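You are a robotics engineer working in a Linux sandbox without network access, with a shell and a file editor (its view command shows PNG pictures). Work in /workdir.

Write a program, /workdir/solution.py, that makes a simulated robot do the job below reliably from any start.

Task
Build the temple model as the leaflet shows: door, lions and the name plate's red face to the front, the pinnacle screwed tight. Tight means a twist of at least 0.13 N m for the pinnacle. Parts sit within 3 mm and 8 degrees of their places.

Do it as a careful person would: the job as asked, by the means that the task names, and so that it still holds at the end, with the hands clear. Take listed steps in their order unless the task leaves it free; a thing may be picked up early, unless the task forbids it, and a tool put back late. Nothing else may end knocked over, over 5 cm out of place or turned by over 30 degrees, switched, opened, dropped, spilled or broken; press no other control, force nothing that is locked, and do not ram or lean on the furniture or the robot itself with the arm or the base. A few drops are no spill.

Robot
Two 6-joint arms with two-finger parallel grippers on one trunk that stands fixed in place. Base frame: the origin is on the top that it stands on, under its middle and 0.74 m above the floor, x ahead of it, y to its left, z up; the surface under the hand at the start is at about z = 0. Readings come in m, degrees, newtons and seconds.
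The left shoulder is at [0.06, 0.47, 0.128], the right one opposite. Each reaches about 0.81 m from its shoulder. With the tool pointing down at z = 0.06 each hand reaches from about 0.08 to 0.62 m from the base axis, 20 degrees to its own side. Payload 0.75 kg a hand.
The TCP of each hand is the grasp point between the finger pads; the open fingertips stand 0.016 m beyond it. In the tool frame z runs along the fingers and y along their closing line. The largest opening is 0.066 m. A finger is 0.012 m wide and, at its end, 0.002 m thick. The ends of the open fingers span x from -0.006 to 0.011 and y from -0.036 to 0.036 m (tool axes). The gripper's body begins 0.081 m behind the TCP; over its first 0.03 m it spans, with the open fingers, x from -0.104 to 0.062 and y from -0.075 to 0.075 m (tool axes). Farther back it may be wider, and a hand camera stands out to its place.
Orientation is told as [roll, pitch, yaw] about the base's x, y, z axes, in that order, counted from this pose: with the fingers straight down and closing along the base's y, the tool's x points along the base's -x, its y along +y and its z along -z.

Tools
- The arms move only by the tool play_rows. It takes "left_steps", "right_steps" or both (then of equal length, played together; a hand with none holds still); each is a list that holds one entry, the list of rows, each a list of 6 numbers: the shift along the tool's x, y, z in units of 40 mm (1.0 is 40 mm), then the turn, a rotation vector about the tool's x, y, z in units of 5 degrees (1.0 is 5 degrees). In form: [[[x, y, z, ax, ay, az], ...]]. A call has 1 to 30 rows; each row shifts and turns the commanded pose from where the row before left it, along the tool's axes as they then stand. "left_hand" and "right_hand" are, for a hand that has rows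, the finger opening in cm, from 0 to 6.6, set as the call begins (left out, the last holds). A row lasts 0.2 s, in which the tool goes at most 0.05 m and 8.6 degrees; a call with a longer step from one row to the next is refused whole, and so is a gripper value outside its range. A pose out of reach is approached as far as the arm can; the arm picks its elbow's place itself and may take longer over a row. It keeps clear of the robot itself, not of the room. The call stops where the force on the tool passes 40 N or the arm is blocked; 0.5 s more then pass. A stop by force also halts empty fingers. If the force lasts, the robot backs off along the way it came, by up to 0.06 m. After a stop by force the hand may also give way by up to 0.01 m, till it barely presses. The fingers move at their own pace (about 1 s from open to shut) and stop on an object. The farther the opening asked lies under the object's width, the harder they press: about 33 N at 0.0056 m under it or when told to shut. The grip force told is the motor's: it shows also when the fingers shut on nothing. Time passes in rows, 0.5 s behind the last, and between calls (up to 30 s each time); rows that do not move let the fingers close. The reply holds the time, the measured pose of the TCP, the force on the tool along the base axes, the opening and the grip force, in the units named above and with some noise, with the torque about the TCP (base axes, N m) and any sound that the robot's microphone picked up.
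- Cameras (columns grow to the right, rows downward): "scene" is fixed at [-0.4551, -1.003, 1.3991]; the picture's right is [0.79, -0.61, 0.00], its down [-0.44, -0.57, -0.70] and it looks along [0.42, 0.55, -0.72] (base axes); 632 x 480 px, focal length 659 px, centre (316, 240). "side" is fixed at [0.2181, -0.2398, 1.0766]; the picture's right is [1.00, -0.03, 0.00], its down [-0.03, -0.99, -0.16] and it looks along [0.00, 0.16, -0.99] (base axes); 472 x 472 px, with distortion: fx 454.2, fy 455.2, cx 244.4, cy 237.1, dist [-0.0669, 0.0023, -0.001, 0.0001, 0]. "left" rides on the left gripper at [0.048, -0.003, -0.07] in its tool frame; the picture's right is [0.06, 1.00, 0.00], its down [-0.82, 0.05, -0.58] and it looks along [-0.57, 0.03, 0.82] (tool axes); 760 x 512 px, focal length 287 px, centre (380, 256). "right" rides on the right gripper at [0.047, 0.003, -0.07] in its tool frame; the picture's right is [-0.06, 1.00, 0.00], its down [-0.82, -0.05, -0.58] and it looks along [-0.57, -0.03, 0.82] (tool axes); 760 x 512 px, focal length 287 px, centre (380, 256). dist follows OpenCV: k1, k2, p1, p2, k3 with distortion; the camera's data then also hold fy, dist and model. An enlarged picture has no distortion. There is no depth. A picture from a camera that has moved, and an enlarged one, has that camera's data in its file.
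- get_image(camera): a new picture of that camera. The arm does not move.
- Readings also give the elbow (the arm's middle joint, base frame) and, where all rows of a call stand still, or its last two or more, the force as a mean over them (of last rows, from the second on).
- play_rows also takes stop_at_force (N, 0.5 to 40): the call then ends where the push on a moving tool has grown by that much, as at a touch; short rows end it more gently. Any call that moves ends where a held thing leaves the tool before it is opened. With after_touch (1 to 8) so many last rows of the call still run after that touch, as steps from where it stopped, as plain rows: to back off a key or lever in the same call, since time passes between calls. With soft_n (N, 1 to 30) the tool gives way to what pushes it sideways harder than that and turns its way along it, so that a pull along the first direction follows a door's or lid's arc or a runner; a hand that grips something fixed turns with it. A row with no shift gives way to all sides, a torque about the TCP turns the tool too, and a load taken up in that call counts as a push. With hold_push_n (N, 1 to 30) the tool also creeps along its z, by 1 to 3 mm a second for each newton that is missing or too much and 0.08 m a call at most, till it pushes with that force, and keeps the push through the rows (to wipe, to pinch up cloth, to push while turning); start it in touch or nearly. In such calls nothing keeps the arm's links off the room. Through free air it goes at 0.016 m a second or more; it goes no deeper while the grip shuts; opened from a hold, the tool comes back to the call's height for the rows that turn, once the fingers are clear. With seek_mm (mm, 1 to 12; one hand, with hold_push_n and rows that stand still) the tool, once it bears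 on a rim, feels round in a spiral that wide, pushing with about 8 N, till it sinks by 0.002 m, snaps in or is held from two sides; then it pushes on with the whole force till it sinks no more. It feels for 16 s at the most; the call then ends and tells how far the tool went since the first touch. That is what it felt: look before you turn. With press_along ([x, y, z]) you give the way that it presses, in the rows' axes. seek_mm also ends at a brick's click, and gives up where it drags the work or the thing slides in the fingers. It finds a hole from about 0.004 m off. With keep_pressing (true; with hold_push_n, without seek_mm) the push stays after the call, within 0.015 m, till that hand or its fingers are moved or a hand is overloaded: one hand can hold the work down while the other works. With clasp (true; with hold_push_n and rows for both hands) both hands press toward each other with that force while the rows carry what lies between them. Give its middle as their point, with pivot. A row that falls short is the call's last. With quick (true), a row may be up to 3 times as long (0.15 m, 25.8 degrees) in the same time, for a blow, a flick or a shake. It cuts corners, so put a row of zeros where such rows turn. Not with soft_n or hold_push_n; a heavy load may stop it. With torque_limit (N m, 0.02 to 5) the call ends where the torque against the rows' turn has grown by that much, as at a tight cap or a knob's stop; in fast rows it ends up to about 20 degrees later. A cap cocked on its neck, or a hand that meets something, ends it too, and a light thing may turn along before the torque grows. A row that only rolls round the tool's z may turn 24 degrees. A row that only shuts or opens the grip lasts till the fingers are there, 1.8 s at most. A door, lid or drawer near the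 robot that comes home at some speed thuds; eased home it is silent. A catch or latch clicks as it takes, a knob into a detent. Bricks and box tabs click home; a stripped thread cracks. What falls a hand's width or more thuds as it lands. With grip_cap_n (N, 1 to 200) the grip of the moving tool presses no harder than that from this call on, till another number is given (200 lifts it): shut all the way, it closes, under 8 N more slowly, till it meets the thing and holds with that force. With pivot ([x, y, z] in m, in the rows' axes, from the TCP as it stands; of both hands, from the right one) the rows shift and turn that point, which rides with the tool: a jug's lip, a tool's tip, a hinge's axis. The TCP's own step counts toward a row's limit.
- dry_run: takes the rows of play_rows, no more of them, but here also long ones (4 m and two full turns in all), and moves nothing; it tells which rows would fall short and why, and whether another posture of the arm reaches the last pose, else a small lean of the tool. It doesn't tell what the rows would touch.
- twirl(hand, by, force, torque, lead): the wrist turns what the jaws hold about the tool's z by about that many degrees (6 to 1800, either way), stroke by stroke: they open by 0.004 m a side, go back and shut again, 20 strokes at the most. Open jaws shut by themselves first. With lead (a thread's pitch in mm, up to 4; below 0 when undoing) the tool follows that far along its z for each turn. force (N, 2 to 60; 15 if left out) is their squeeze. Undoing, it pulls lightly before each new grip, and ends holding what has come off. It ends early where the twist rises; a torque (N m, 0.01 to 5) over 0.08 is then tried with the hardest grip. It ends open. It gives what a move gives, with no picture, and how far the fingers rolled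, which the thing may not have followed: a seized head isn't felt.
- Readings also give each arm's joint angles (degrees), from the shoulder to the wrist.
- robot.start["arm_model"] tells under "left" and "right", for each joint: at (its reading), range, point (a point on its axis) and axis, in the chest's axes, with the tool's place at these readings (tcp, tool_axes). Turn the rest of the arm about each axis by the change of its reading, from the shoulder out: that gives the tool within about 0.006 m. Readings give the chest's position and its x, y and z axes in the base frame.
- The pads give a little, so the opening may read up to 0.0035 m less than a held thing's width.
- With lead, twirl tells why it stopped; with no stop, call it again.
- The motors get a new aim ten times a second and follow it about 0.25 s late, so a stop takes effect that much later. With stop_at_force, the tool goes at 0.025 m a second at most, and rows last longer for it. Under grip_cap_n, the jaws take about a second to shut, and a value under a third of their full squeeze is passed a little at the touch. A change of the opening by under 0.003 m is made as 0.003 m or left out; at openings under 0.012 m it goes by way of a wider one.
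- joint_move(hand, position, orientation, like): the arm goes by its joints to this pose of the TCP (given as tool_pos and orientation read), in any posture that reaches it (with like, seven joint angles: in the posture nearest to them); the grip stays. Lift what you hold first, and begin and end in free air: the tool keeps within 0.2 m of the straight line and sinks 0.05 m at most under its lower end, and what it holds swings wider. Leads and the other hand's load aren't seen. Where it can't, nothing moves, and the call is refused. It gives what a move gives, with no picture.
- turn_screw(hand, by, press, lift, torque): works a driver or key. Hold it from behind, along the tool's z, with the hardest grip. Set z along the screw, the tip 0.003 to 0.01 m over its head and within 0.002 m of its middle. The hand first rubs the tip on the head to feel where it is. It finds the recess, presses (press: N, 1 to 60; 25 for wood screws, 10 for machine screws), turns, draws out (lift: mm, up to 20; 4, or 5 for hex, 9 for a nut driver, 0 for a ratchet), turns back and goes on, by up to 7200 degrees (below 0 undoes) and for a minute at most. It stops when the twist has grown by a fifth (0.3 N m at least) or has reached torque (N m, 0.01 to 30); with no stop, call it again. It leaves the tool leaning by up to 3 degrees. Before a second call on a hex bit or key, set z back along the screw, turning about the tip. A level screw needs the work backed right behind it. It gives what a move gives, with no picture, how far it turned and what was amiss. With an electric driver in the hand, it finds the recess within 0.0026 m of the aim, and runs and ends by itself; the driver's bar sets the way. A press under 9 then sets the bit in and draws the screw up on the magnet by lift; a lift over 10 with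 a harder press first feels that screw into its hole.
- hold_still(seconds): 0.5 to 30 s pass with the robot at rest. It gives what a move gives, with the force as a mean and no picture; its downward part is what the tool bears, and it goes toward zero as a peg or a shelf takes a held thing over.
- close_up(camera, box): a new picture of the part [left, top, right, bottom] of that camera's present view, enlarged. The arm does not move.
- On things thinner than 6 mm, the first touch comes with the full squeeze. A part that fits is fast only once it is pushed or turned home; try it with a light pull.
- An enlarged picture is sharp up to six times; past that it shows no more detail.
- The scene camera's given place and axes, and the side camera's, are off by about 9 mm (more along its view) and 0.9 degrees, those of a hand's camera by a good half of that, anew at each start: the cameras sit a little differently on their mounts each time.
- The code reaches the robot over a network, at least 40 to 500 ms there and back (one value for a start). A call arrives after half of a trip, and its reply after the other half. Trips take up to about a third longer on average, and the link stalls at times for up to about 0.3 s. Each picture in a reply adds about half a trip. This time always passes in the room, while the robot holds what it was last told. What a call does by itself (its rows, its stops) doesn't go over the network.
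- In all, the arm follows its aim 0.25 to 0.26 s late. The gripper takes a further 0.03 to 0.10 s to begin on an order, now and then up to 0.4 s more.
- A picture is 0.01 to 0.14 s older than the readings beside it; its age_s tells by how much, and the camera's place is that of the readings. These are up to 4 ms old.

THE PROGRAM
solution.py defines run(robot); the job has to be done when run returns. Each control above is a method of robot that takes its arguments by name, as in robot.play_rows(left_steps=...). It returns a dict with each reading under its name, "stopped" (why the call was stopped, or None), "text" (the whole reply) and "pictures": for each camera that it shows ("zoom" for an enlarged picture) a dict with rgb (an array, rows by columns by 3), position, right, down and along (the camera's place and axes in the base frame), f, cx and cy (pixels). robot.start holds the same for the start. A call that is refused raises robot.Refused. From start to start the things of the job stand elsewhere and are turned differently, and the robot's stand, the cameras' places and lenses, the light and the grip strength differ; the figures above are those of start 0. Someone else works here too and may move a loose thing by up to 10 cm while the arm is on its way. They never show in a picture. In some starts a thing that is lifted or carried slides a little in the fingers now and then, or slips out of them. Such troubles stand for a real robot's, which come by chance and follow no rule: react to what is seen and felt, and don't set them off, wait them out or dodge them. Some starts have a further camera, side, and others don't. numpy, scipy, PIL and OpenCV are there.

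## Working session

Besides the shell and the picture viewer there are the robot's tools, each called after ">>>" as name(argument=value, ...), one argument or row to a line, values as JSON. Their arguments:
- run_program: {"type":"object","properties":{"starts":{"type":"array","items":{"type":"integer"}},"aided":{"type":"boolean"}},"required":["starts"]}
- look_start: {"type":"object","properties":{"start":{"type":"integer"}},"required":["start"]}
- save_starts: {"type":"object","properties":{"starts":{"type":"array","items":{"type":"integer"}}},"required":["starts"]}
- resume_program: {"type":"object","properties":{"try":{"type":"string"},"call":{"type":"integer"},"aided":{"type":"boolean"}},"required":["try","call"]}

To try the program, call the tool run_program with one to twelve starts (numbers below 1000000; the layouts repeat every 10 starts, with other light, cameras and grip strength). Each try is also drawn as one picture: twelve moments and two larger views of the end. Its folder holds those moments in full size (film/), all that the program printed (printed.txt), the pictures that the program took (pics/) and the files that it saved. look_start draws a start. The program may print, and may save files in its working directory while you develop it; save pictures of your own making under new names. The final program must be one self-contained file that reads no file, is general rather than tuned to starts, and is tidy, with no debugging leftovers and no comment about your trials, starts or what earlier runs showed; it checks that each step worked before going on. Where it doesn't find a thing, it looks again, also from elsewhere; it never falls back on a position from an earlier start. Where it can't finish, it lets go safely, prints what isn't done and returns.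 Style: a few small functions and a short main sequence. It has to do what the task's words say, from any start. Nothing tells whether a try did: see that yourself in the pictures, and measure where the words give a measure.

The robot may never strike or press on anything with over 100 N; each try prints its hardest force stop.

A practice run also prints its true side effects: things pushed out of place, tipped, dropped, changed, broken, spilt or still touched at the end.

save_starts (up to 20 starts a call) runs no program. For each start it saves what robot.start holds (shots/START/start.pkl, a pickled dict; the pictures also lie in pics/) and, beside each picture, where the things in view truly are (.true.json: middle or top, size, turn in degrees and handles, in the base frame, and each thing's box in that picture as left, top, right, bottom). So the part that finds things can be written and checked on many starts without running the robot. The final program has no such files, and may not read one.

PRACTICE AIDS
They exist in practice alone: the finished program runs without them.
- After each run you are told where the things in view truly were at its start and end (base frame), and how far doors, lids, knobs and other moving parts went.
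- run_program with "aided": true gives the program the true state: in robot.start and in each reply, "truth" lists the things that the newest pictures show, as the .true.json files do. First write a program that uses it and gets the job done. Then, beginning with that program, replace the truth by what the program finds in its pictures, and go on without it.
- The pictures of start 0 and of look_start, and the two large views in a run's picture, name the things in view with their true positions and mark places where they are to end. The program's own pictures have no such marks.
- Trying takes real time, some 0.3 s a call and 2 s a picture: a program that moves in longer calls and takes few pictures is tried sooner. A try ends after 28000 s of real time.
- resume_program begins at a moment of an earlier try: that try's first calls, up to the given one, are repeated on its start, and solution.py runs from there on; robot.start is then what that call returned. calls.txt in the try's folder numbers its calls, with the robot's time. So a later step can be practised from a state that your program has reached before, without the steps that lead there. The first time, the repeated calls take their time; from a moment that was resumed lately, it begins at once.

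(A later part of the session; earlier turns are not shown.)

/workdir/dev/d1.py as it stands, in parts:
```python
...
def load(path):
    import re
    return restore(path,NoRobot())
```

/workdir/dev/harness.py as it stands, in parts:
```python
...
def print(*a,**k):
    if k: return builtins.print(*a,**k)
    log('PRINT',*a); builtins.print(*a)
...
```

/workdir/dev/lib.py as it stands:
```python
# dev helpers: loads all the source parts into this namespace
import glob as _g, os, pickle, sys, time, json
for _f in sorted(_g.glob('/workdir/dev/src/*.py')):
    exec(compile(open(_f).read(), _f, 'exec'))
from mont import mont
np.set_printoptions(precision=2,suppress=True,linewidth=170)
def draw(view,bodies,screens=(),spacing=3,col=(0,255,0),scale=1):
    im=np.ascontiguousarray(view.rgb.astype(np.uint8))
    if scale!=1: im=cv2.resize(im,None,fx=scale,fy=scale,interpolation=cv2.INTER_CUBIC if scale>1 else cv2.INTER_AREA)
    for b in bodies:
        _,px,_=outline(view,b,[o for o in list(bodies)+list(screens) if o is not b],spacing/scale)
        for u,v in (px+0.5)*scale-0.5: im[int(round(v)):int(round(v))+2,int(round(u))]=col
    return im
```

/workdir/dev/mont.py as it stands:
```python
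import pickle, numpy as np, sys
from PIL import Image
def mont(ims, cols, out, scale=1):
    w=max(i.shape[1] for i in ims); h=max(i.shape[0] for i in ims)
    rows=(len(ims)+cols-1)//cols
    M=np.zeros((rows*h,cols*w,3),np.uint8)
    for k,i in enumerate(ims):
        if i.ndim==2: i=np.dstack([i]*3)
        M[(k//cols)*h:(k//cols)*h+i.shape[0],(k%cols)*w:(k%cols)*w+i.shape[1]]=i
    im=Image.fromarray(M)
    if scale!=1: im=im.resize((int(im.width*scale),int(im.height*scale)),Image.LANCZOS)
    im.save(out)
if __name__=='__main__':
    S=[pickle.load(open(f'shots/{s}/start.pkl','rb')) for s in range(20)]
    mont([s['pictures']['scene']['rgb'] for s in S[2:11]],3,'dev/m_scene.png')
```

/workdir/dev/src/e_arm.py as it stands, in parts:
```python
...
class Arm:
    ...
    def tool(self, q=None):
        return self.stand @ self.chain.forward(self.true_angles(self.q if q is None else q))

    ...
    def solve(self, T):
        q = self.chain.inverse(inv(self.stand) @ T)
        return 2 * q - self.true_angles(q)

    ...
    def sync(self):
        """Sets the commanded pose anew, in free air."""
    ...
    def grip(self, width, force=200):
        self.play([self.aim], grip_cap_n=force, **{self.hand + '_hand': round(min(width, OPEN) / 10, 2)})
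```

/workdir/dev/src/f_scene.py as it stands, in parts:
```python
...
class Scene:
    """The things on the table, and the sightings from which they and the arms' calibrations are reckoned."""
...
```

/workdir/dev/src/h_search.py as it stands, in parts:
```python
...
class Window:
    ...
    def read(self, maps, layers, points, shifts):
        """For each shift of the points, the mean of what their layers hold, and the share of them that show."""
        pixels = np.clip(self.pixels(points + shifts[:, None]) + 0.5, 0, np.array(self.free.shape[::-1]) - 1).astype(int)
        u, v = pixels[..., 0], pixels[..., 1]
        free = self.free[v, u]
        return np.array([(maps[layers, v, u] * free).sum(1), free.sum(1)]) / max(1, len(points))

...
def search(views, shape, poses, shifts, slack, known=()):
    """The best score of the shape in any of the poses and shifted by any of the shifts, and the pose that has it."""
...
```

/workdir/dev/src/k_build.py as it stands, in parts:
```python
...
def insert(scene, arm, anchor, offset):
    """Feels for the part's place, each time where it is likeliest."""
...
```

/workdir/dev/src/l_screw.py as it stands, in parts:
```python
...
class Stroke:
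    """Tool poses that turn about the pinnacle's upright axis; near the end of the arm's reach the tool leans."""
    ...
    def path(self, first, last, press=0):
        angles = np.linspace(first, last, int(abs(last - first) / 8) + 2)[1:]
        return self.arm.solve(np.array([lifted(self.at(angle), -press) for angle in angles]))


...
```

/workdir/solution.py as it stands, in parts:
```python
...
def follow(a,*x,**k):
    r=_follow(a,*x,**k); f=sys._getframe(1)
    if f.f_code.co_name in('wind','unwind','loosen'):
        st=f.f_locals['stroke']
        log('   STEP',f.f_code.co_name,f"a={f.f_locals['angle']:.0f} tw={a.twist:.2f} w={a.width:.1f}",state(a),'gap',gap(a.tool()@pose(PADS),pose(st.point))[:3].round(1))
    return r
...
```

```bash
cd /workdir/dev; ls ../runs/033_start139/fit_1{48,50,53}*; python - <<'E'
import glob,cv2,numpy as np
fs=sorted(sum([glob.glob(f'/workdir/runs/033_start139/fit_{n}_*') for n in (148,150,153)],[]))
ims=[cv2.resize(cv2.imread(f),(608,410)) for f in fs]; ims+=[ims[0]*0]*(-len(ims)%3)
cv2.imwrite('m.png',np.vstack([np.hstack(ims[i:i+3]) for i in range(0,len(ims),3)]))
E
awk '/CHECKPOINT.*small roof/{f=1} f' ../runs/033_start139/log.txt | grep "hunt" | cut -c1-200 | head; grep -A12 Traceback ../runs/033_start122/log.txt | tail -5 | cut -c1-200
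```

```text
../runs/033_start139/fit_148_lotus_ring.jpg
../runs/033_start139/fit_150_insp0.jpg
../runs/033_start139/fit_150_insp1.jpg
../runs/033_start139/fit_150_insp2.jpg
../runs/033_start139/fit_153_insp0.jpg
../runs/033_start139/fit_153_insp1.jpg
[522 t=922 r=889]   hunt inspect lotus ring 3 -0.40 [360.6 -47.7 222.9] -4 168
[549 t=982 r=949]   hunt look_for lotus ring 14 0.76 [346.3 -21.  176.4] 88 29
[553 t=998 r=965]   hunt inspect lotus ring 2 0.86 [363.  -21.3 175.4] 111 43
[570 t=1026 r=992]   hunt inspect name plate 3 1.32 [228.9 -47.5  22.7] 0 17
  File "solution.py", line 14, in follow
    log('   STEP',f.f_code.co_name,f"a={f.f_locals['angle']:.0f} tw={a.twist:.2f} w={a.width:.1f}",state(a),'gap',gap(a.tool()@pose(PADS),pose(st.point))[:3].round(1))
                                        ~~~~~~~~~~^^^^^^^^^
KeyError: "local variable ''angle'' is not defined"
```

View /workdir/dev/m.png

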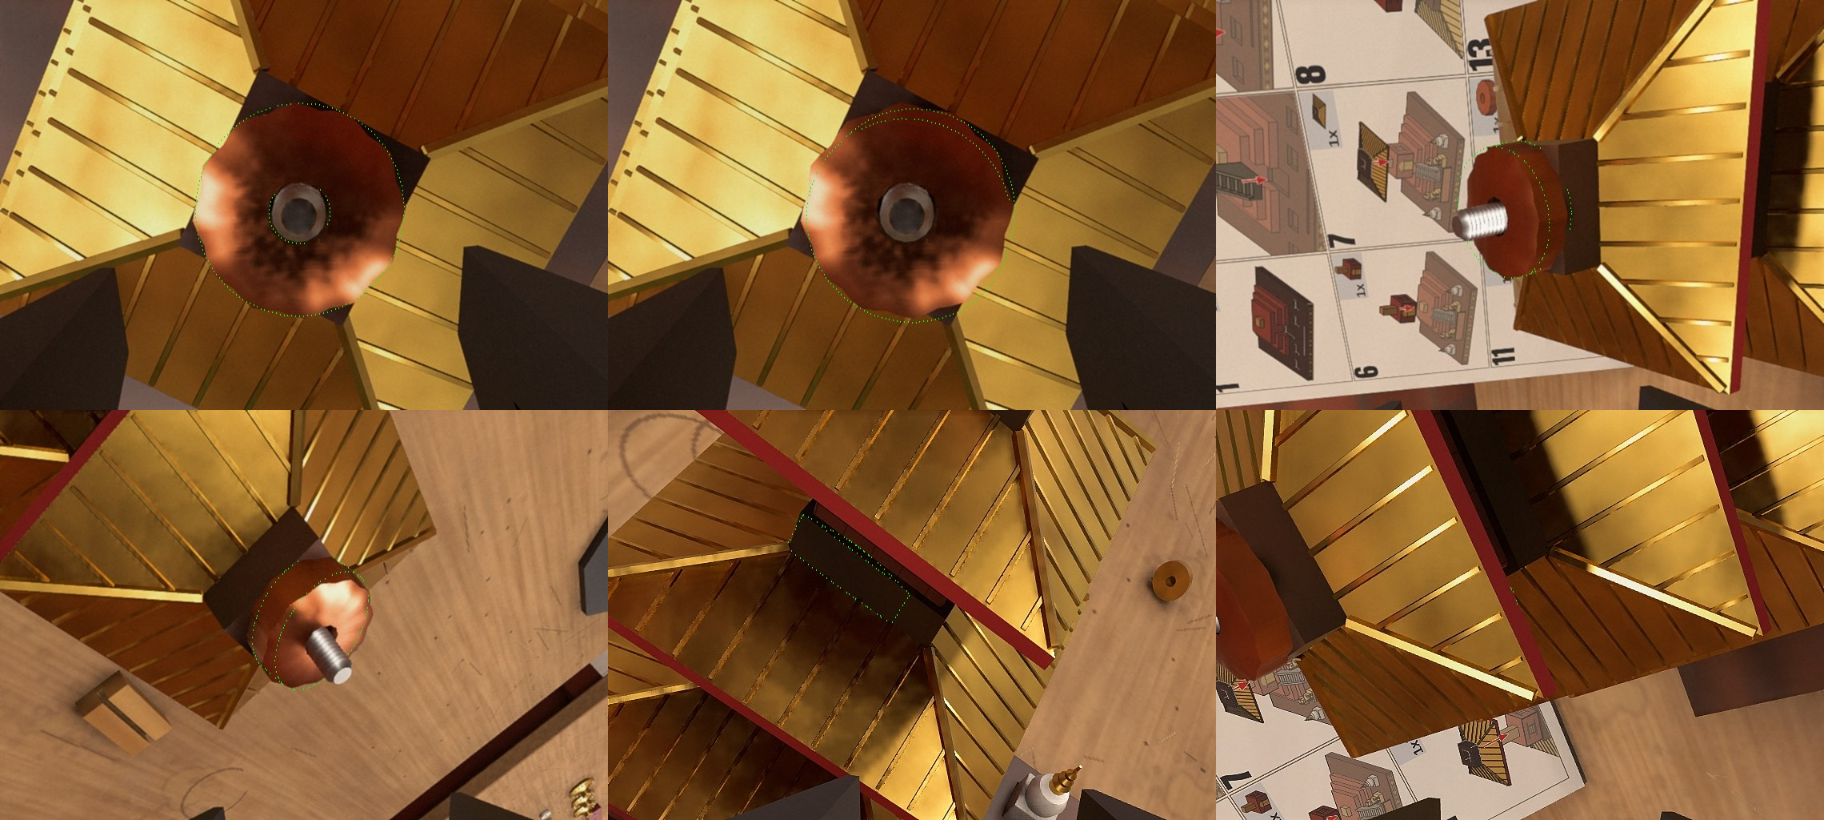

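```bash
cd /workdir/dev; for s in 125 127 129 135 137 122; do echo == $s; awk '/CHECKPOINT.*13 pinnacle/{f=1} f' ../runs/033_start$s/log.txt | grep "settle" | sed 's/.*settle//' | cut -c1-70 | head -14; done; python - <<'E'
import re,numpy as np
for s in (120,121,122,123,125,127,129,135,137):
    L=[l for l in open(f'/workdir/runs/033_start{s}/log.txt') if 'STEP wind' in l and 'tw=' in l and 'log(' not in l]
    g=np.array([[float(x) for x in re.search(r'gap \[(.*)\]',l)[1].split()] for l in L]); t=[int(m[1]) for l in L if (m:=re.search(r'tilt=(\d+)',l))]
    tw=[float(re.search(r'tw=(\S+)',l)[1]) for l in L]
    print(s,'gap mean',g.mean(0).round(1),'sd',g.std(0).round(1),'max',np.abs(g).max(0),'tilt max',max(t),'tw med',np.median(tw),'last',tw[-7:])
E
```

```text
== 125
 True 7 [-0.63 -0.42 -0.26 -0.05 -0.09 -0.02]
 True 2 [-0.39 -0.29  0.45  0.08 -0.28 -0.26]
 True 6 [-0.21  0.23 -1.03  0.1   0.14  0.23]
 False 10 [-0.29 -0.06  1.72  0.62  0.11  0.02]
 True 1 [-0.15 -0.52 -0.29  0.37  0.37  0.09]
 True 8 [ 0.43 -0.16 -0.33  0.56  0.41  0.2 ]
 True 9 [-0.22  0.29 -0.98  0.39  0.19  0.45]
 True 9 [ 0.3  -0.28 -0.32  0.    0.13  0.22]
 True 1 [ 0.32 -0.14 -0.47  0.28 -0.34 -0.06]
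 False 10 [ 0.68 -0.34  1.76  1.13  0.6   0.43]
 False 6 [ 2.18 -1.19 -2.49  0.84  0.98  1.04]
 False 10 [ 1.78 -1.25 -2.27  0.62  0.61  0.17]
 False 10 [ 0.87 -1.38  0.08  0.45  0.32  0.87]
 False 3 [ 1.17 -2.13 -1.35  0.66  1.55  1.15]
== 127
 True 8 [ 0.13  0.58 -0.19 -0.03 -0.48 -0.52]
 True 6 [-0.07  0.4  -0.6  -0.76 -0.04 -0.14]
 False 10 [-1.15 -0.44 -1.08 -0.75 -0.06 -0.52]
 True 1 [-0.26  0.59 -0.47 -0.05 -0.07 -0.24]
 False 10 [-0.52  0.3  -3.46 -0.89 -0.63 -1.1 ]
 True 2 [-0.45 -0.39  0.29 -0.55 -0.09 -0.15]
 False 10 [-0.26  0.22  1.1  -1.04 -0.84 -0.62]
 True 1 [-0.54  0.21  0.53  0.18 -0.12 -0.55]
 False 10 [-0.28  0.79 -1.58 -1.13 -0.8  -1.27]
 False 10 [-0.82  0.17  2.34 -0.79 -0.58 -0.87]
 True 2 [-0.7   0.28  0.32 -0.2   0.11 -0.01]
 True 6 [-0.47  0.17  0.45 -0.26 -0.02 -0.14]
 False 10 [-0.77  0.09  1.02 -1.25 -0.79 -0.61]
 True 8 [-0.24 -0.33  0.07 -0.38  0.29  0.71]
== 129
 True 2 [ 0.38  0.1  -0.42  0.01 -0.1  -0.19]
 True 6 [-0.11  0.22 -0.3   0.13 -0.17 -0.21]
 True 2 [ 0.29 -0.29 -0.15 -0.4  -0.11  0.15]
 True 1 [-0.39 -0.27 -0.72 -0.29  0.32  0.33]
 False 10 [ 0.03  0.34 -0.93 -0.25  0.13 -0.01]
 True 4 [ 0.4  -0.39  0.34 -0.38 -0.2  -0.17]
 True 2 [-0.44  0.27  0.89 -0.01 -0.01  0.04]
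 False 10 [-0.49  0.71  0.36 -1.26 -0.4  -0.14]
 False 10 [ 0.37  1.1  -0.98 -0.46 -0.71 -0.39]
 True 5 [-0.17 -0.19  0.16 -0.37  0.2   0.22]
 False 10 [ 0.34  0.64  0.73 -0.65  0.12  0.64]
== 135
 True 2 [-0.46 -0.25 -0.45  0.11 -0.11  0.2 ]
 True 8 [ 0.48 -0.1  -0.68 -0.25 -0.27 -0.25]
 True 1 [-0.12 -0.39  0.21 -0.15 -0.26 -0.15]
 True 2 [-0.14 -0.19  0.01 -0.16 -0.17 -0.42]
 True 2 [ 0.49  0.49  0.23  0.11 -0.01 -0.  ]
 True 4 [-0.35 -0.18  0.82  0.43 -0.17 -0.11]
 True 3 [ 0.27  0.02 -0.69 -0.15 -0.26 -0.14]
 True 3 [0.17 0.3  0.8  0.19 0.1  0.02]
 True 2 [-0.32 -0.28  0.28  0.38  0.13  0.05]
 True 1 [-0.49 -0.39  0.03  0.33  0.42  0.22]
 True 7 [ 0.14 -0.08  0.16  0.71  1.02  1.13]
 True 2 [ 0.49  0.18 -0.74  0.02  0.4   0.49]
== 137
 True 3 [ 0.1   0.09 -0.57 -0.31 -0.34 -0.79]
 False 10 [-0.62 -0.36 -3.45  0.1   0.19  0.26]
 True 1 [-0.13 -0.22  1.04  0.12 -0.2   0.12]
 True 3 [ 0.24  0.25 -0.41  0.48  0.31  0.53]
 False 10 [-0.57 -1.58  1.16  0.95  0.83  0.44]
 False 10 [ 0.3  -0.81 -2.47  0.8   0.9   0.98]
 False 10 [ 1.11 -1.05 -1.75  0.64  0.44  0.18]
 False 10 [ 0.04 -1.14 -0.37  0.87 -0.02  0.19]
 False 10 [ 1.44 -1.39 -1.01  0.36  0.29  0.63]
 False 10 [-0.   -1.67  1.2   0.74 -0.25 -0.07]
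 False 4 [ 0.81 -2.43 -2.17  0.41  0.08  0.53]
 False 3 [ 0.63 -2.41 -0.22  0.35  0.38  0.46]
 False 4 [ 1.09 -1.36 -2.68  0.6   0.54  0.51]
 False 3 [ 1.65 -2.43 -2.5   0.14  0.66  1.22]
== 122
 True 1 [ 0.2   0.04 -0.46  0.26 -0.11  0.1 ]
 True 3 [ 0.01 -0.14 -0.11 -0.11  0.38  0.01]
 True 2 [ 0.18  0.68  0.16  0.07  0.03 -0.09]
 True 1 [-0.36  0.25  0.27  0.3   0.25  0.21]
 True 6 [ 0.38 -0.19 -0.41  0.06  0.47 -0.09]
 False 10 [-0.53 -0.91  0.42  0.79  1.06  0.2 ]
 True 1 [-0.09 -0.1   0.57  0.15  0.3  -0.29]
 True 1 [ 0.09 -0.35 -0.31  0.17  0.51  0.41]
 True 2 [ 0.32  0.22 -0.72  0.16  0.3  -0.09]
 True 4 [ 0.01 -0.51 -0.74  0.42  0.22 -0.3 ]
 True 1 [ 0.21 -0.18 -0.33  0.16  0.3  -0.09]
120 gap mean [-1.3  0.6  0.7] sd [0.8 0.7 0.9] max [3.1 2.6 2.8] tilt max 5 tw med 0.03 last [0.02, 0.09, 0.05, 0.2, 0.22, 0.27, 0.35]
121 gap mean [0.2 0.1 0.6] sd [0.4 0.3 0.6] max [1.3 1.  1.7] tilt max 1 tw med 0.04 last [0.0, 0.03, 0.11, 0.18, 0.22, 0.27, 0.32]
122 gap mean [-0.   0.4 -0.1] sd [0.5 0.4 0.4] max [1.2 1.3 1. ] tilt max 1 tw med 0.06 last [0.15, 0.04, 0.28, 0.07, 0.24, 0.3, 0.29]
123 gap mean [-0.5  0.5 -0.1] sd [0.5 0.5 0.5] max [1.7 1.6 1.2] tilt max 1 tw med 0.03 last [0.02, 0.09, 0.16, 0.22, 0.22, 0.26, 0.29]
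125 gap mean [-1.1  1.5  0.4] sd [0.5 0.9 1.4] max [3.  4.  3.8] tilt max 2 tw med 0.04 last [0.06, 0.13, 0.15, 0.12, 0.14, 0.3, 0.48]
127 gap mean [-0.  -0.1 -0.5] sd [0.4 0.4 0.7] max [1.3 1.5 2.2] tilt max 1 tw med 0.05 last [0.08, 0.17, 0.18, 0.23, 0.26, 0.33, 0.36]
129 gap mean [-0.5 -0.1  0. ] sd [0.5 1.5 0.7] max [1.7 3.9 1.5] tilt max 2 tw med 0.04 last [0.13, 0.16, 0.06, 0.19, 0.19, 0.27, 0.31]
135 gap mean [ 0.4  0.5 -0.1] sd [0.5 0.6 1. ] max [1.8 1.9 2.3] tilt max 2 tw med 0.04 last [0.14, 0.11, 0.16, 0.22, 0.24, 0.27, 0.3]
137 gap mean [0.1 1.9 0.9] sd [0.7 1.  1.2] max [2.3 3.8 3.6] tilt max 1 tw med 0.06 last [0.08, 0.12, 0.23, 0.24, 0.25, 0.34, 0.35]
```

```bash
cd /workdir/dev; python - <<'E'
import pickle,numpy as np,re
np.set_printoptions(precision=2,suppress=True,linewidth=200)
D=np.pi/180
for s in (137,):
    n0=int(re.search(r'CHECKPOINT (\d+) step 13',open(f'/workdir/runs/033_start{s}/log.txt').read())[1])
    R=[]; f=open(f'/workdir/runs/033_start{s}/plays.pkl','rb')
    try:
        while 1: R.append(pickle.load(f))
    except EOFError: pass
    R=[r for r in R if r['n']>n0]
    for i,r in enumerate(R):
        if r['who']=='follow' and r['free'] and len(r['aims'])>8:
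            print(r['n'],'q',r['q']/D,'aim-q',(r['aims'][-1]-r['q'])/D,'last moving',(r['aims'][-2]-r['aims'][-1])/D)
    print()
    for r in R[-75:-30]:
        if r['who']=='settle' or r['free']: print(r['n'],r['who'],'q',r['q']/D,'dq',(r['q']-r['q0'])/D,'pulse-q0',(r['aims'][0]-r['q0'])/D,'rest-q',(r['aims'][-1]-r['q'])/D)
E
grep EXTRA ../runs/033_start137/log.txt | tail -5 | cut -c1-250
```

```text
592 q [ 15.91 -20.23 104.17   1.83  96.58  16.22] aim-q [-0.2  -0.89  0.16 -0.12  0.18 -0.21] last moving [ 0.13 -0.54  0.18  0.08 -0.03  0.22]
593 q [52.51 20.46 48.96  2.98 94.52 -3.12] aim-q [ 0.1  -0.64 -0.89  0.06 -0.12  0.04] last moving [ 0.2   0.8  -0.42 -0.05 -0.08  0.31]
595 q [52.52 21.24 59.7   2.91 83.48 -2.82] aim-q [ 0.03 -1.15 -0.77  0.14 -0.32 -0.21] last moving [ 0.03  0.86  0.5  -0.05 -0.1   0.16]
597 q [ 48.47  29.8   43.82  13.45  98.73 -52.5 ] aim-q [ 0.18 -1.09  0.18  0.02 -0.59 -0.27] last moving [-0.23  0.88 -0.4   0.33  0.06 -0.36]
610 q [ 48.77  29.81  43.99  13.34  98.75 -52.55] aim-q [-0.08 -1.11  0.23  0.07 -0.64 -0.18] last moving [-0.2   0.87 -0.51  0.28  0.07 -0.32]
631 q [ 48.67  30.05  44.11  13.3   98.67 -52.25] aim-q [ 0.01 -1.37  0.14  0.09 -0.57 -0.47] last moving [-0.2   0.86 -0.47  0.26  0.06 -0.31]
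643 q [ 48.95  29.74  43.94  13.    98.91 -52.3 ] aim-q [-0.26 -1.11  0.27  0.37 -0.76 -0.48] last moving [-0.2   0.8  -0.52  0.25  0.11 -0.36]
657 q [ 48.77  30.53  42.85  13.46  99.46 -52.43] aim-q [-0.12 -1.9   1.54 -0.05 -1.45 -0.42] last moving [-0.23  0.8  -0.61  0.27  0.18 -0.35]
678 q [ 48.83  29.87  43.8   13.32  98.85 -52.37] aim-q [-0.19 -1.32  0.66  0.05 -0.91 -0.5 ] last moving [-0.24  0.73 -0.54  0.23  0.1  -0.36]
699 q [ 48.93  30.11  43.68  13.16  98.85 -52.42] aim-q [-0.3  -1.58  0.85  0.2  -0.94 -0.47] last moving [-0.26  0.7  -0.47  0.21  0.08 -0.38]
720 q [ 48.87  30.5   43.2   13.21  98.82 -52.16] aim-q [-0.28 -2.03  1.4   0.15 -0.94 -0.75] last moving [-0.29  0.64 -0.4   0.22  0.05 -0.4 ]
742 q [ 48.87  29.76  43.88  13.17  98.51 -52.44] aim-q [-0.3  -1.36  0.8   0.19 -0.65 -0.52] last moving [-0.32  0.57 -0.32  0.22  0.03 -0.45]
763 q [ 48.86  29.9   43.85  13.11  98.66 -52.38] aim-q [-0.32 -1.51  0.88  0.25 -0.78 -0.59] last moving [-0.34  0.56 -0.27  0.22  0.05 -0.47]
784 q [ 48.76  30.31  43.35  13.4   98.95 -52.43] aim-q [-0.23 -1.95  1.43 -0.02 -1.07 -0.56] last moving [-0.36  0.53 -0.22  0.24  0.05 -0.49]
799 q [ 49.08  29.68  43.8   13.    98.6  -52.23] aim-q [-0.57 -1.39  1.06  0.35 -0.77 -0.78] last moving [-0.37  0.46 -0.14  0.21  0.01 -0.5 ]
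813 q [ 48.76  30.06  43.27  13.36  99.05 -52.36] aim-q [-0.3  -1.77  1.65  0.02 -1.2  -0.69] last moving [-0.42  0.46 -0.08  0.24  0.02 -0.54]
828 q [ 49.05  29.52  44.27  13.13  98.48 -52.4 ] aim-q [-0.6  -1.28  0.72  0.23 -0.69 -0.67] last moving [-0.43  0.41 -0.    0.21 -0.04 -0.57]
842 q [ 48.82  30.09  43.    13.1   99.25 -51.99] aim-q [-0.42 -1.82  1.99  0.27 -1.43 -1.1 ] last moving [-0.48  0.44 -0.01  0.22 -0.01 -0.59]
872 q [53.3  22.2  46.74  2.37 95.46 -2.47] aim-q [-0.69 -2.16  1.83  0.33 -1.16 -0.86] last moving [ 0.05  0.46 -0.09 -0.01 -0.07 -0.05]
877 q [53.01 21.55 59.59  2.64 83.26 -2.52] aim-q [-0.71 -2.38  0.89  0.4  -0.59 -0.96] last moving [-0.09  0.29  0.09  0.05  0.12 -0.02]
878 q [-17.24 -21.85 106.95   3.54  96.35 -19.19] aim-q [-1.32  0.8  -1.44  0.14 -0.61 -1.5 ] last moving [ 0.49  0.19 -0.05 -0.    0.18  0.65]

799 follow q [ 49.08  29.68  43.8   13.    98.6  -52.23] dq [  -8.26   -2.43    3.26   21.68   -2.79 -105.32] pulse-q0 [-0.82 -2.67  1.98  0.59 -1.75 -3.16] rest-q [-0.57 -1.39  1.06  0.35 -0.77 -0.78]
800 settle q [ 49.34  30.03  43.26  12.14  98.96 -51.18] dq [ 0.26  0.35 -0.54 -0.86  0.36  1.05] pulse-q0 [-0.25 -1.61  1.19 -0.76 -0.82  0.29] rest-q [-0.51 -1.77  1.65  0.33 -1.18 -1.3 ]
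801 settle q [ 49.65  30.12  43.03  11.46  99.19 -51.05] dq [ 0.31  0.09 -0.22 -0.69  0.23  0.13] pulse-q0 [-0.25 -1.61  1.17 -0.49 -0.56 -0.6 ] rest-q [-0.56 -1.52  1.24  0.41 -0.8  -0.74]
802 settle q [ 49.2   30.17  43.33  12.56  98.97 -51.69] dq [-0.45  0.05  0.3   1.1  -0.22 -0.64] pulse-q0 [-1.38 -1.61  1.44  1.59 -0.67 -1.51] rest-q [-0.51 -1.47  0.93  0.31 -0.46 -0.39]
813 follow q [ 48.76  30.06  43.27  13.36  99.05 -52.36] dq [  -9.13   -3.66    5.64   23.35   -5.23 -112.67] pulse-q0 [-0.97 -2.7   2.05  0.69 -1.86 -3.23] rest-q [-0.3  -1.77  1.65  0.02 -1.2  -0.69]
814 settle q [ 49.04  30.16  42.62  12.84  99.38 -52.33] dq [ 0.28  0.1  -0.65 -0.53  0.33  0.03] pulse-q0 [-0.26 -1.64  1.09 -0.31 -0.75 -1.22] rest-q [-0.54 -1.58  1.74  0.43 -1.04 -0.67]
815 settle q [ 49.31  30.12  42.8   12.36  99.58 -51.59] dq [ 0.27 -0.04  0.18 -0.48  0.21  0.75] pulse-q0 [-0.26 -1.64  1.65 -0.39 -0.9   0.19] rest-q [-0.53 -1.44  1.39  0.27 -1.1  -1.15]
816 settle q [ 49.61  30.3   43.01  11.63  99.43 -51.09] dq [ 0.3   0.17  0.21 -0.72 -0.15  0.49] pulse-q0 [-0.26 -1.64  1.61 -0.56 -1.05 -0.05] rest-q [-0.56 -1.65  1.25  0.32 -0.97 -1.06]
817 settle q [ 49.29  30.18  42.78  12.26  99.59 -51.53] dq [-0.32 -0.11 -0.22  0.63  0.16 -0.44] pulse-q0 [-1.26 -1.64  0.98  1.16 -0.75 -1.52] rest-q [-0.52 -1.36  1.2   0.38 -0.86 -0.63]
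828 follow q [ 49.05  29.52  44.27  13.13  98.48 -52.4 ] dq [  -8.58   -2.59    3.67   22.14   -3.14 -107.2 ] pulse-q0 [-1.   -2.59  1.84  0.63 -1.69 -3.38] rest-q [-0.6  -1.28  0.72  0.23 -0.69 -0.67]
829 settle q [ 49.45  29.61  44.08  12.09  98.52 -51.46] dq [ 0.39  0.1  -0.19 -1.04  0.04  0.94] pulse-q0 [-0.31 -1.62  0.94 -0.83 -0.85  0.24] rest-q [-0.71 -1.54  1.12  0.43 -0.89 -1.29]
830 settle q [ 49.15  29.58  43.89  12.59  98.39 -51.44] dq [-0.3  -0.04 -0.19  0.5  -0.13  0.02] pulse-q0 [-1.37 -1.62  1.15  1.09 -0.85 -1.42] rest-q [-0.59 -1.41  1.28  0.42 -0.72 -0.93]
831 settle q [ 49.37  29.62  43.85  12.33  98.53 -50.88] dq [ 0.22  0.04 -0.04 -0.26  0.14  0.57] pulse-q0 [-0.35 -1.62  1.53 -0.45 -0.85 -0.05] rest-q [-0.58 -1.48  1.44  0.03 -0.99 -1.17]
842 follow q [ 48.82  30.09  43.    13.1   99.25 -51.99] dq [  -8.85   -1.71    1.88   22.02   -1.71 -105.7 ] pulse-q0 [-1.14 -2.58  1.81  0.69 -1.61 -3.43] rest-q [-0.42 -1.82  1.99  0.27 -1.43 -1.1 ]
843 settle q [ 48.95  30.13  43.2   12.94  99.15 -52.13] dq [ 0.13  0.04  0.2  -0.16 -0.09 -0.14] pulse-q0 [-0.33 -1.66  1.3  -0.2  -0.92 -1.48] rest-q [-0.46 -1.54  1.17  0.2  -0.83 -0.67]
```

```bash
cd /workdir/dev; cat > drift_test.py <<'E'
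import sys
sys.path.insert(0,'/workdir/dev')
exec(open('/workdir/dev/lib.py').read())
def run(robot):
    scene=Scene([Arm(robot,h) for h in('left','right')]); arm=scene.arms[1]; scene.unseen=[]
    left=scene.arms[0]; left.sync(); left.follow([left.solve(PARKED['left'])])
    arm.learn=lambda *a:None
    st=Stroke(scene,np.array([365.,-50,232])); print(st.lean,st.half)
    arm.sync(); arm.follow([arm.solve(st.at(0))])
    def probe(tag):
        arm.follow(st.path(0,-st.half)); print(tag,((arm.aim-arm.q)/DEG).round(2),(gap(arm.tool(),st.at(-st.half))[:3]).round(1))
    probe('first')
    for mode in ('steps','whole','grip','sync'):
        for k in range(6):
            if mode=='grip': arm.grip(0)
            if mode=='whole': arm.follow(st.path(-st.half,st.half+6,1),free=False); a=st.half+6
            else:
                a=-st.half
                while a<st.half: arm.follow(st.path(a,a+14,1),free=False); a+=14
            if mode=='grip': arm.grip(36)
            if mode=='sync':
                T=arm.tool(); arm.sync(); print('  sync moved',gap(arm.tool(),T)[:3].round(1),arm.reply['t'])
            arm.follow(st.path(a,-st.half)); print(mode,((arm.aim-arm.q)/DEG).round(2),(gap(arm.tool(),st.at(-st.half))[:3]).round(1))
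    print(arm.reply['text'])
E
cp drift_test.py ../solution.py
```

```text
(no output)
```

>>> run_program(
  starts=[137],
  aided=true,
)

```text
start 137: the program ran to its end; ended at 380 s after 179 calls; force stops 0; side effects: none; picture: runs/034_start137/film.png
truly, at the start (base frame, m): stair middle [0.257, 0.095, 0.025], turned -92.0 degrees; guardian lion middle [0.135, 0.075, 0.025], turned -103.0 degrees; guardian lion middle [0.347, 0.123, 0.025], turned -27.0 degrees; little stupa middle [0.416, 0.134, 0.025], turned 113.0 degrees; little stupa middle [0.298, 0.165, 0.025], turned 174.0 degrees; name plate middle [0.524, 0.177, 0.02], turned -94.0 degrees; ground storey middle [0.65, 0.172, 0.041], turned -15.0 degrees; large roof middle [0.05, -0.191, 0.015], turned 20.0 degrees; middle storey middle [0.06, 0.143, 0.03], turned -18.0 degrees; middle roof middle [0.271, -0.263, 0.013], turned 54.0 degrees; top storey middle [0.424, 0.257, 0.032], turned -108.0 degrees; small roof middle [0.404, -0.433, 0.013], turned 29.0 degrees; lotus ring middle [0.221, -0.431, 0.004], turned 125.0 degrees; pinnacle middle [0.274, -0.417, 0.02], turned -102.0 degrees; temple base middle [0.328, -0.05, 0.033], turned -90.0 degrees; slotted block middle [0.524, 0.177, 0.007], turned -94.0 degrees
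truly, at the end (base frame, m): stair middle [0.257, 0.095, 0.025], turned -92.0 degrees; guardian lion middle [0.135, 0.075, 0.025], turned -103.0 degrees; guardian lion middle [0.347, 0.123, 0.025], turned -27.0 degrees; little stupa middle [0.416, 0.134, 0.025], turned 113.0 degrees; little stupa middle [0.298, 0.165, 0.025], turned 174.0 degrees; name plate middle [0.524, 0.177, 0.02], turned -94.0 degrees; ground storey middle [0.65, 0.172, 0.041], turned -15.0 degrees; large roof middle [0.05, -0.191, 0.015], turned 20.0 degrees; middle storey middle [0.06, 0.143, 0.03], turned -18.0 degrees; middle roof middle [0.271, -0.263, 0.013], turned 54.0 degrees; top storey middle [0.424, 0.257, 0.032], turned -108.0 degrees; small roof middle [0.404, -0.433, 0.013], turned 29.0 degrees; lotus ring middle [0.221, -0.431, 0.004], turned 125.0 degrees; pinnacle middle [0.274, -0.417, 0.02], turned -102.0 degrees; temple base middle [0.328, -0.05, 0.033], turned -90.0 degrees; leaflet middle [0.61, -0.132, 0.133], turned -88.0 degrees
13 48
first [-0.04 -1.35 -0.1   0.06 -0.2   0.13] [-0.1  0.6  0.1]
steps [ 0.   -1.45  0.77  0.18 -0.79 -0.04] [ 0.5 -0.   3.6]
steps [ 0.06 -1.45  0.34 -0.08 -0.68  0.05] [-0.1 -0.1  1.4]
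steps [ 0.12 -1.94  0.62 -0.05 -0.6  -0.05] [ 1.6  0.9 -1.4]
steps [-0.1  -1.7   0.69  0.24 -0.72 -0.18] [0.3 0.9 0.9]
steps [ 0.01 -1.91  1.43  0.16 -1.31 -0.27] [0.8 0.3 2.8]
steps [-0.11 -2.29  1.69  0.17 -1.49 -0.17] [0.4 1.4 0.7]
whole [ 0.04 -2.15  1.61  0.26 -1.3  -0.41] [1.9 0.6 1.6]
whole [-0.02 -2.19  1.69 -0.05 -1.38 -0.32] [0.6 1.5 1.8]
whole [ 0.1  -2.23  1.73  0.06 -1.41 -0.1 ] [1.8 0.7 1.6]
whole [ 0.01 -2.76  3.62  0.08 -2.37 -0.42] [2.1 2.1 6.6]
whole [ 0.09 -2.58  2.54  0.15 -1.74 -0.37] [2.7 1.4 2.6]
whole [-0.12 -2.66  2.51  0.36 -1.55 -0.33] [2.2 2.7 1.7]
grip [-0.04 -2.95  3.23  0.22 -1.97 -0.54] [2.8 2.9 2.9]
grip [-0.19 -2.85  3.04  0.37 -2.01 -0.45] [1.6 2.9 2.6]
grip [-0.11 -2.97  3.38  0.51 -2.21 -0.49] [2.7 2.3 3.2]
grip [-0.13 -3.01  3.17  0.34 -2.17 -0.59] [2.  2.6 1.8]
grip [-0.15 -3.01  3.08  0.45 -1.97 -0.38] [2.5 2.9 1.4]
grip [-0.01 -2.9   3.47  0.27 -2.33 -0.45] [2.6 1.9 4.4]
  sync moved [-0.4 -0.4  0.5] 290.6
sync [ 0.12 -1.44  0.26  0.18 -0.3   0.06] [ 1.8 -0.1  1.1]
  sync moved [-0.3  0.3  0.6] 307.6
sync [-0.17 -1.24  0.25  0.37 -0.43 -0.23] [-0.4  0.4  2.7]
  sync moved [-0.  -0.2  0.9] 324.6
sync [-0.07 -1.08 -0.45  0.03 -0.15 -0.08] [-1.1 -0.   0.6]
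  sync moved [-0.2 -0.2  1.4] 341.7
sync [-0.08 -1.37 -0.27  0.14 -0.07 -0.26] [-0.1  0.8 -1.1]
  sync moved [0.  0.  0.1] 358.7
sync [-0.14 -0.83 -1.02  0.19  0.34 -0.18] [-1.2  0.1 -0.1]
  sync moved [0.2 0.3 0.5] 375.9
sync [-0.04 -1.12 -0.07  0.13 -0.36 -0.  ] [-0.5 -0.3  2.2]
t: 380.3
left_tool_pos: [0.3007, 0.5395, 0.2602]
left_orientation: [0.0, -0.2, 0.0]
left_wrist_force: [1.2, 0.2, -0.3]
left_torque: [-0.01, 0.03, -0.02]
left_width: 0.0659
left_grasp_force: 0.2
left_joint angles: [-16.2, -20.4, 0.0, 104.6, 0.1, 95.6, -16.3]
left_elbow: [0.0129, 0.456, 0.43]
right_tool_pos: [0.3644, -0.0499, 0.2456]
right_orientation: [-0.1, -13.0, 102.1]
right_wrist_force: [-9.4, -10.8, -7.3]
right_torque: [0.18, -0.21, -0.13]
right_width: 0.0359
right_grasp_force: 0.1
right_joint angles: [50.2, 29.8, 0.0, 44.4, 10.2, 97.5, -49.9]
right_elbow: [0.189, -0.3161, 0.359]
right joints allow a turn about the tool's z of: [220.0, -120.0]
chest position: [-0.0001, 0.0001, 0.128]
chest axes: [[1.0, 0.0, 0.0], [0.0, 1.0, 0.0], [0.0, 0.0, 1.0]]
```

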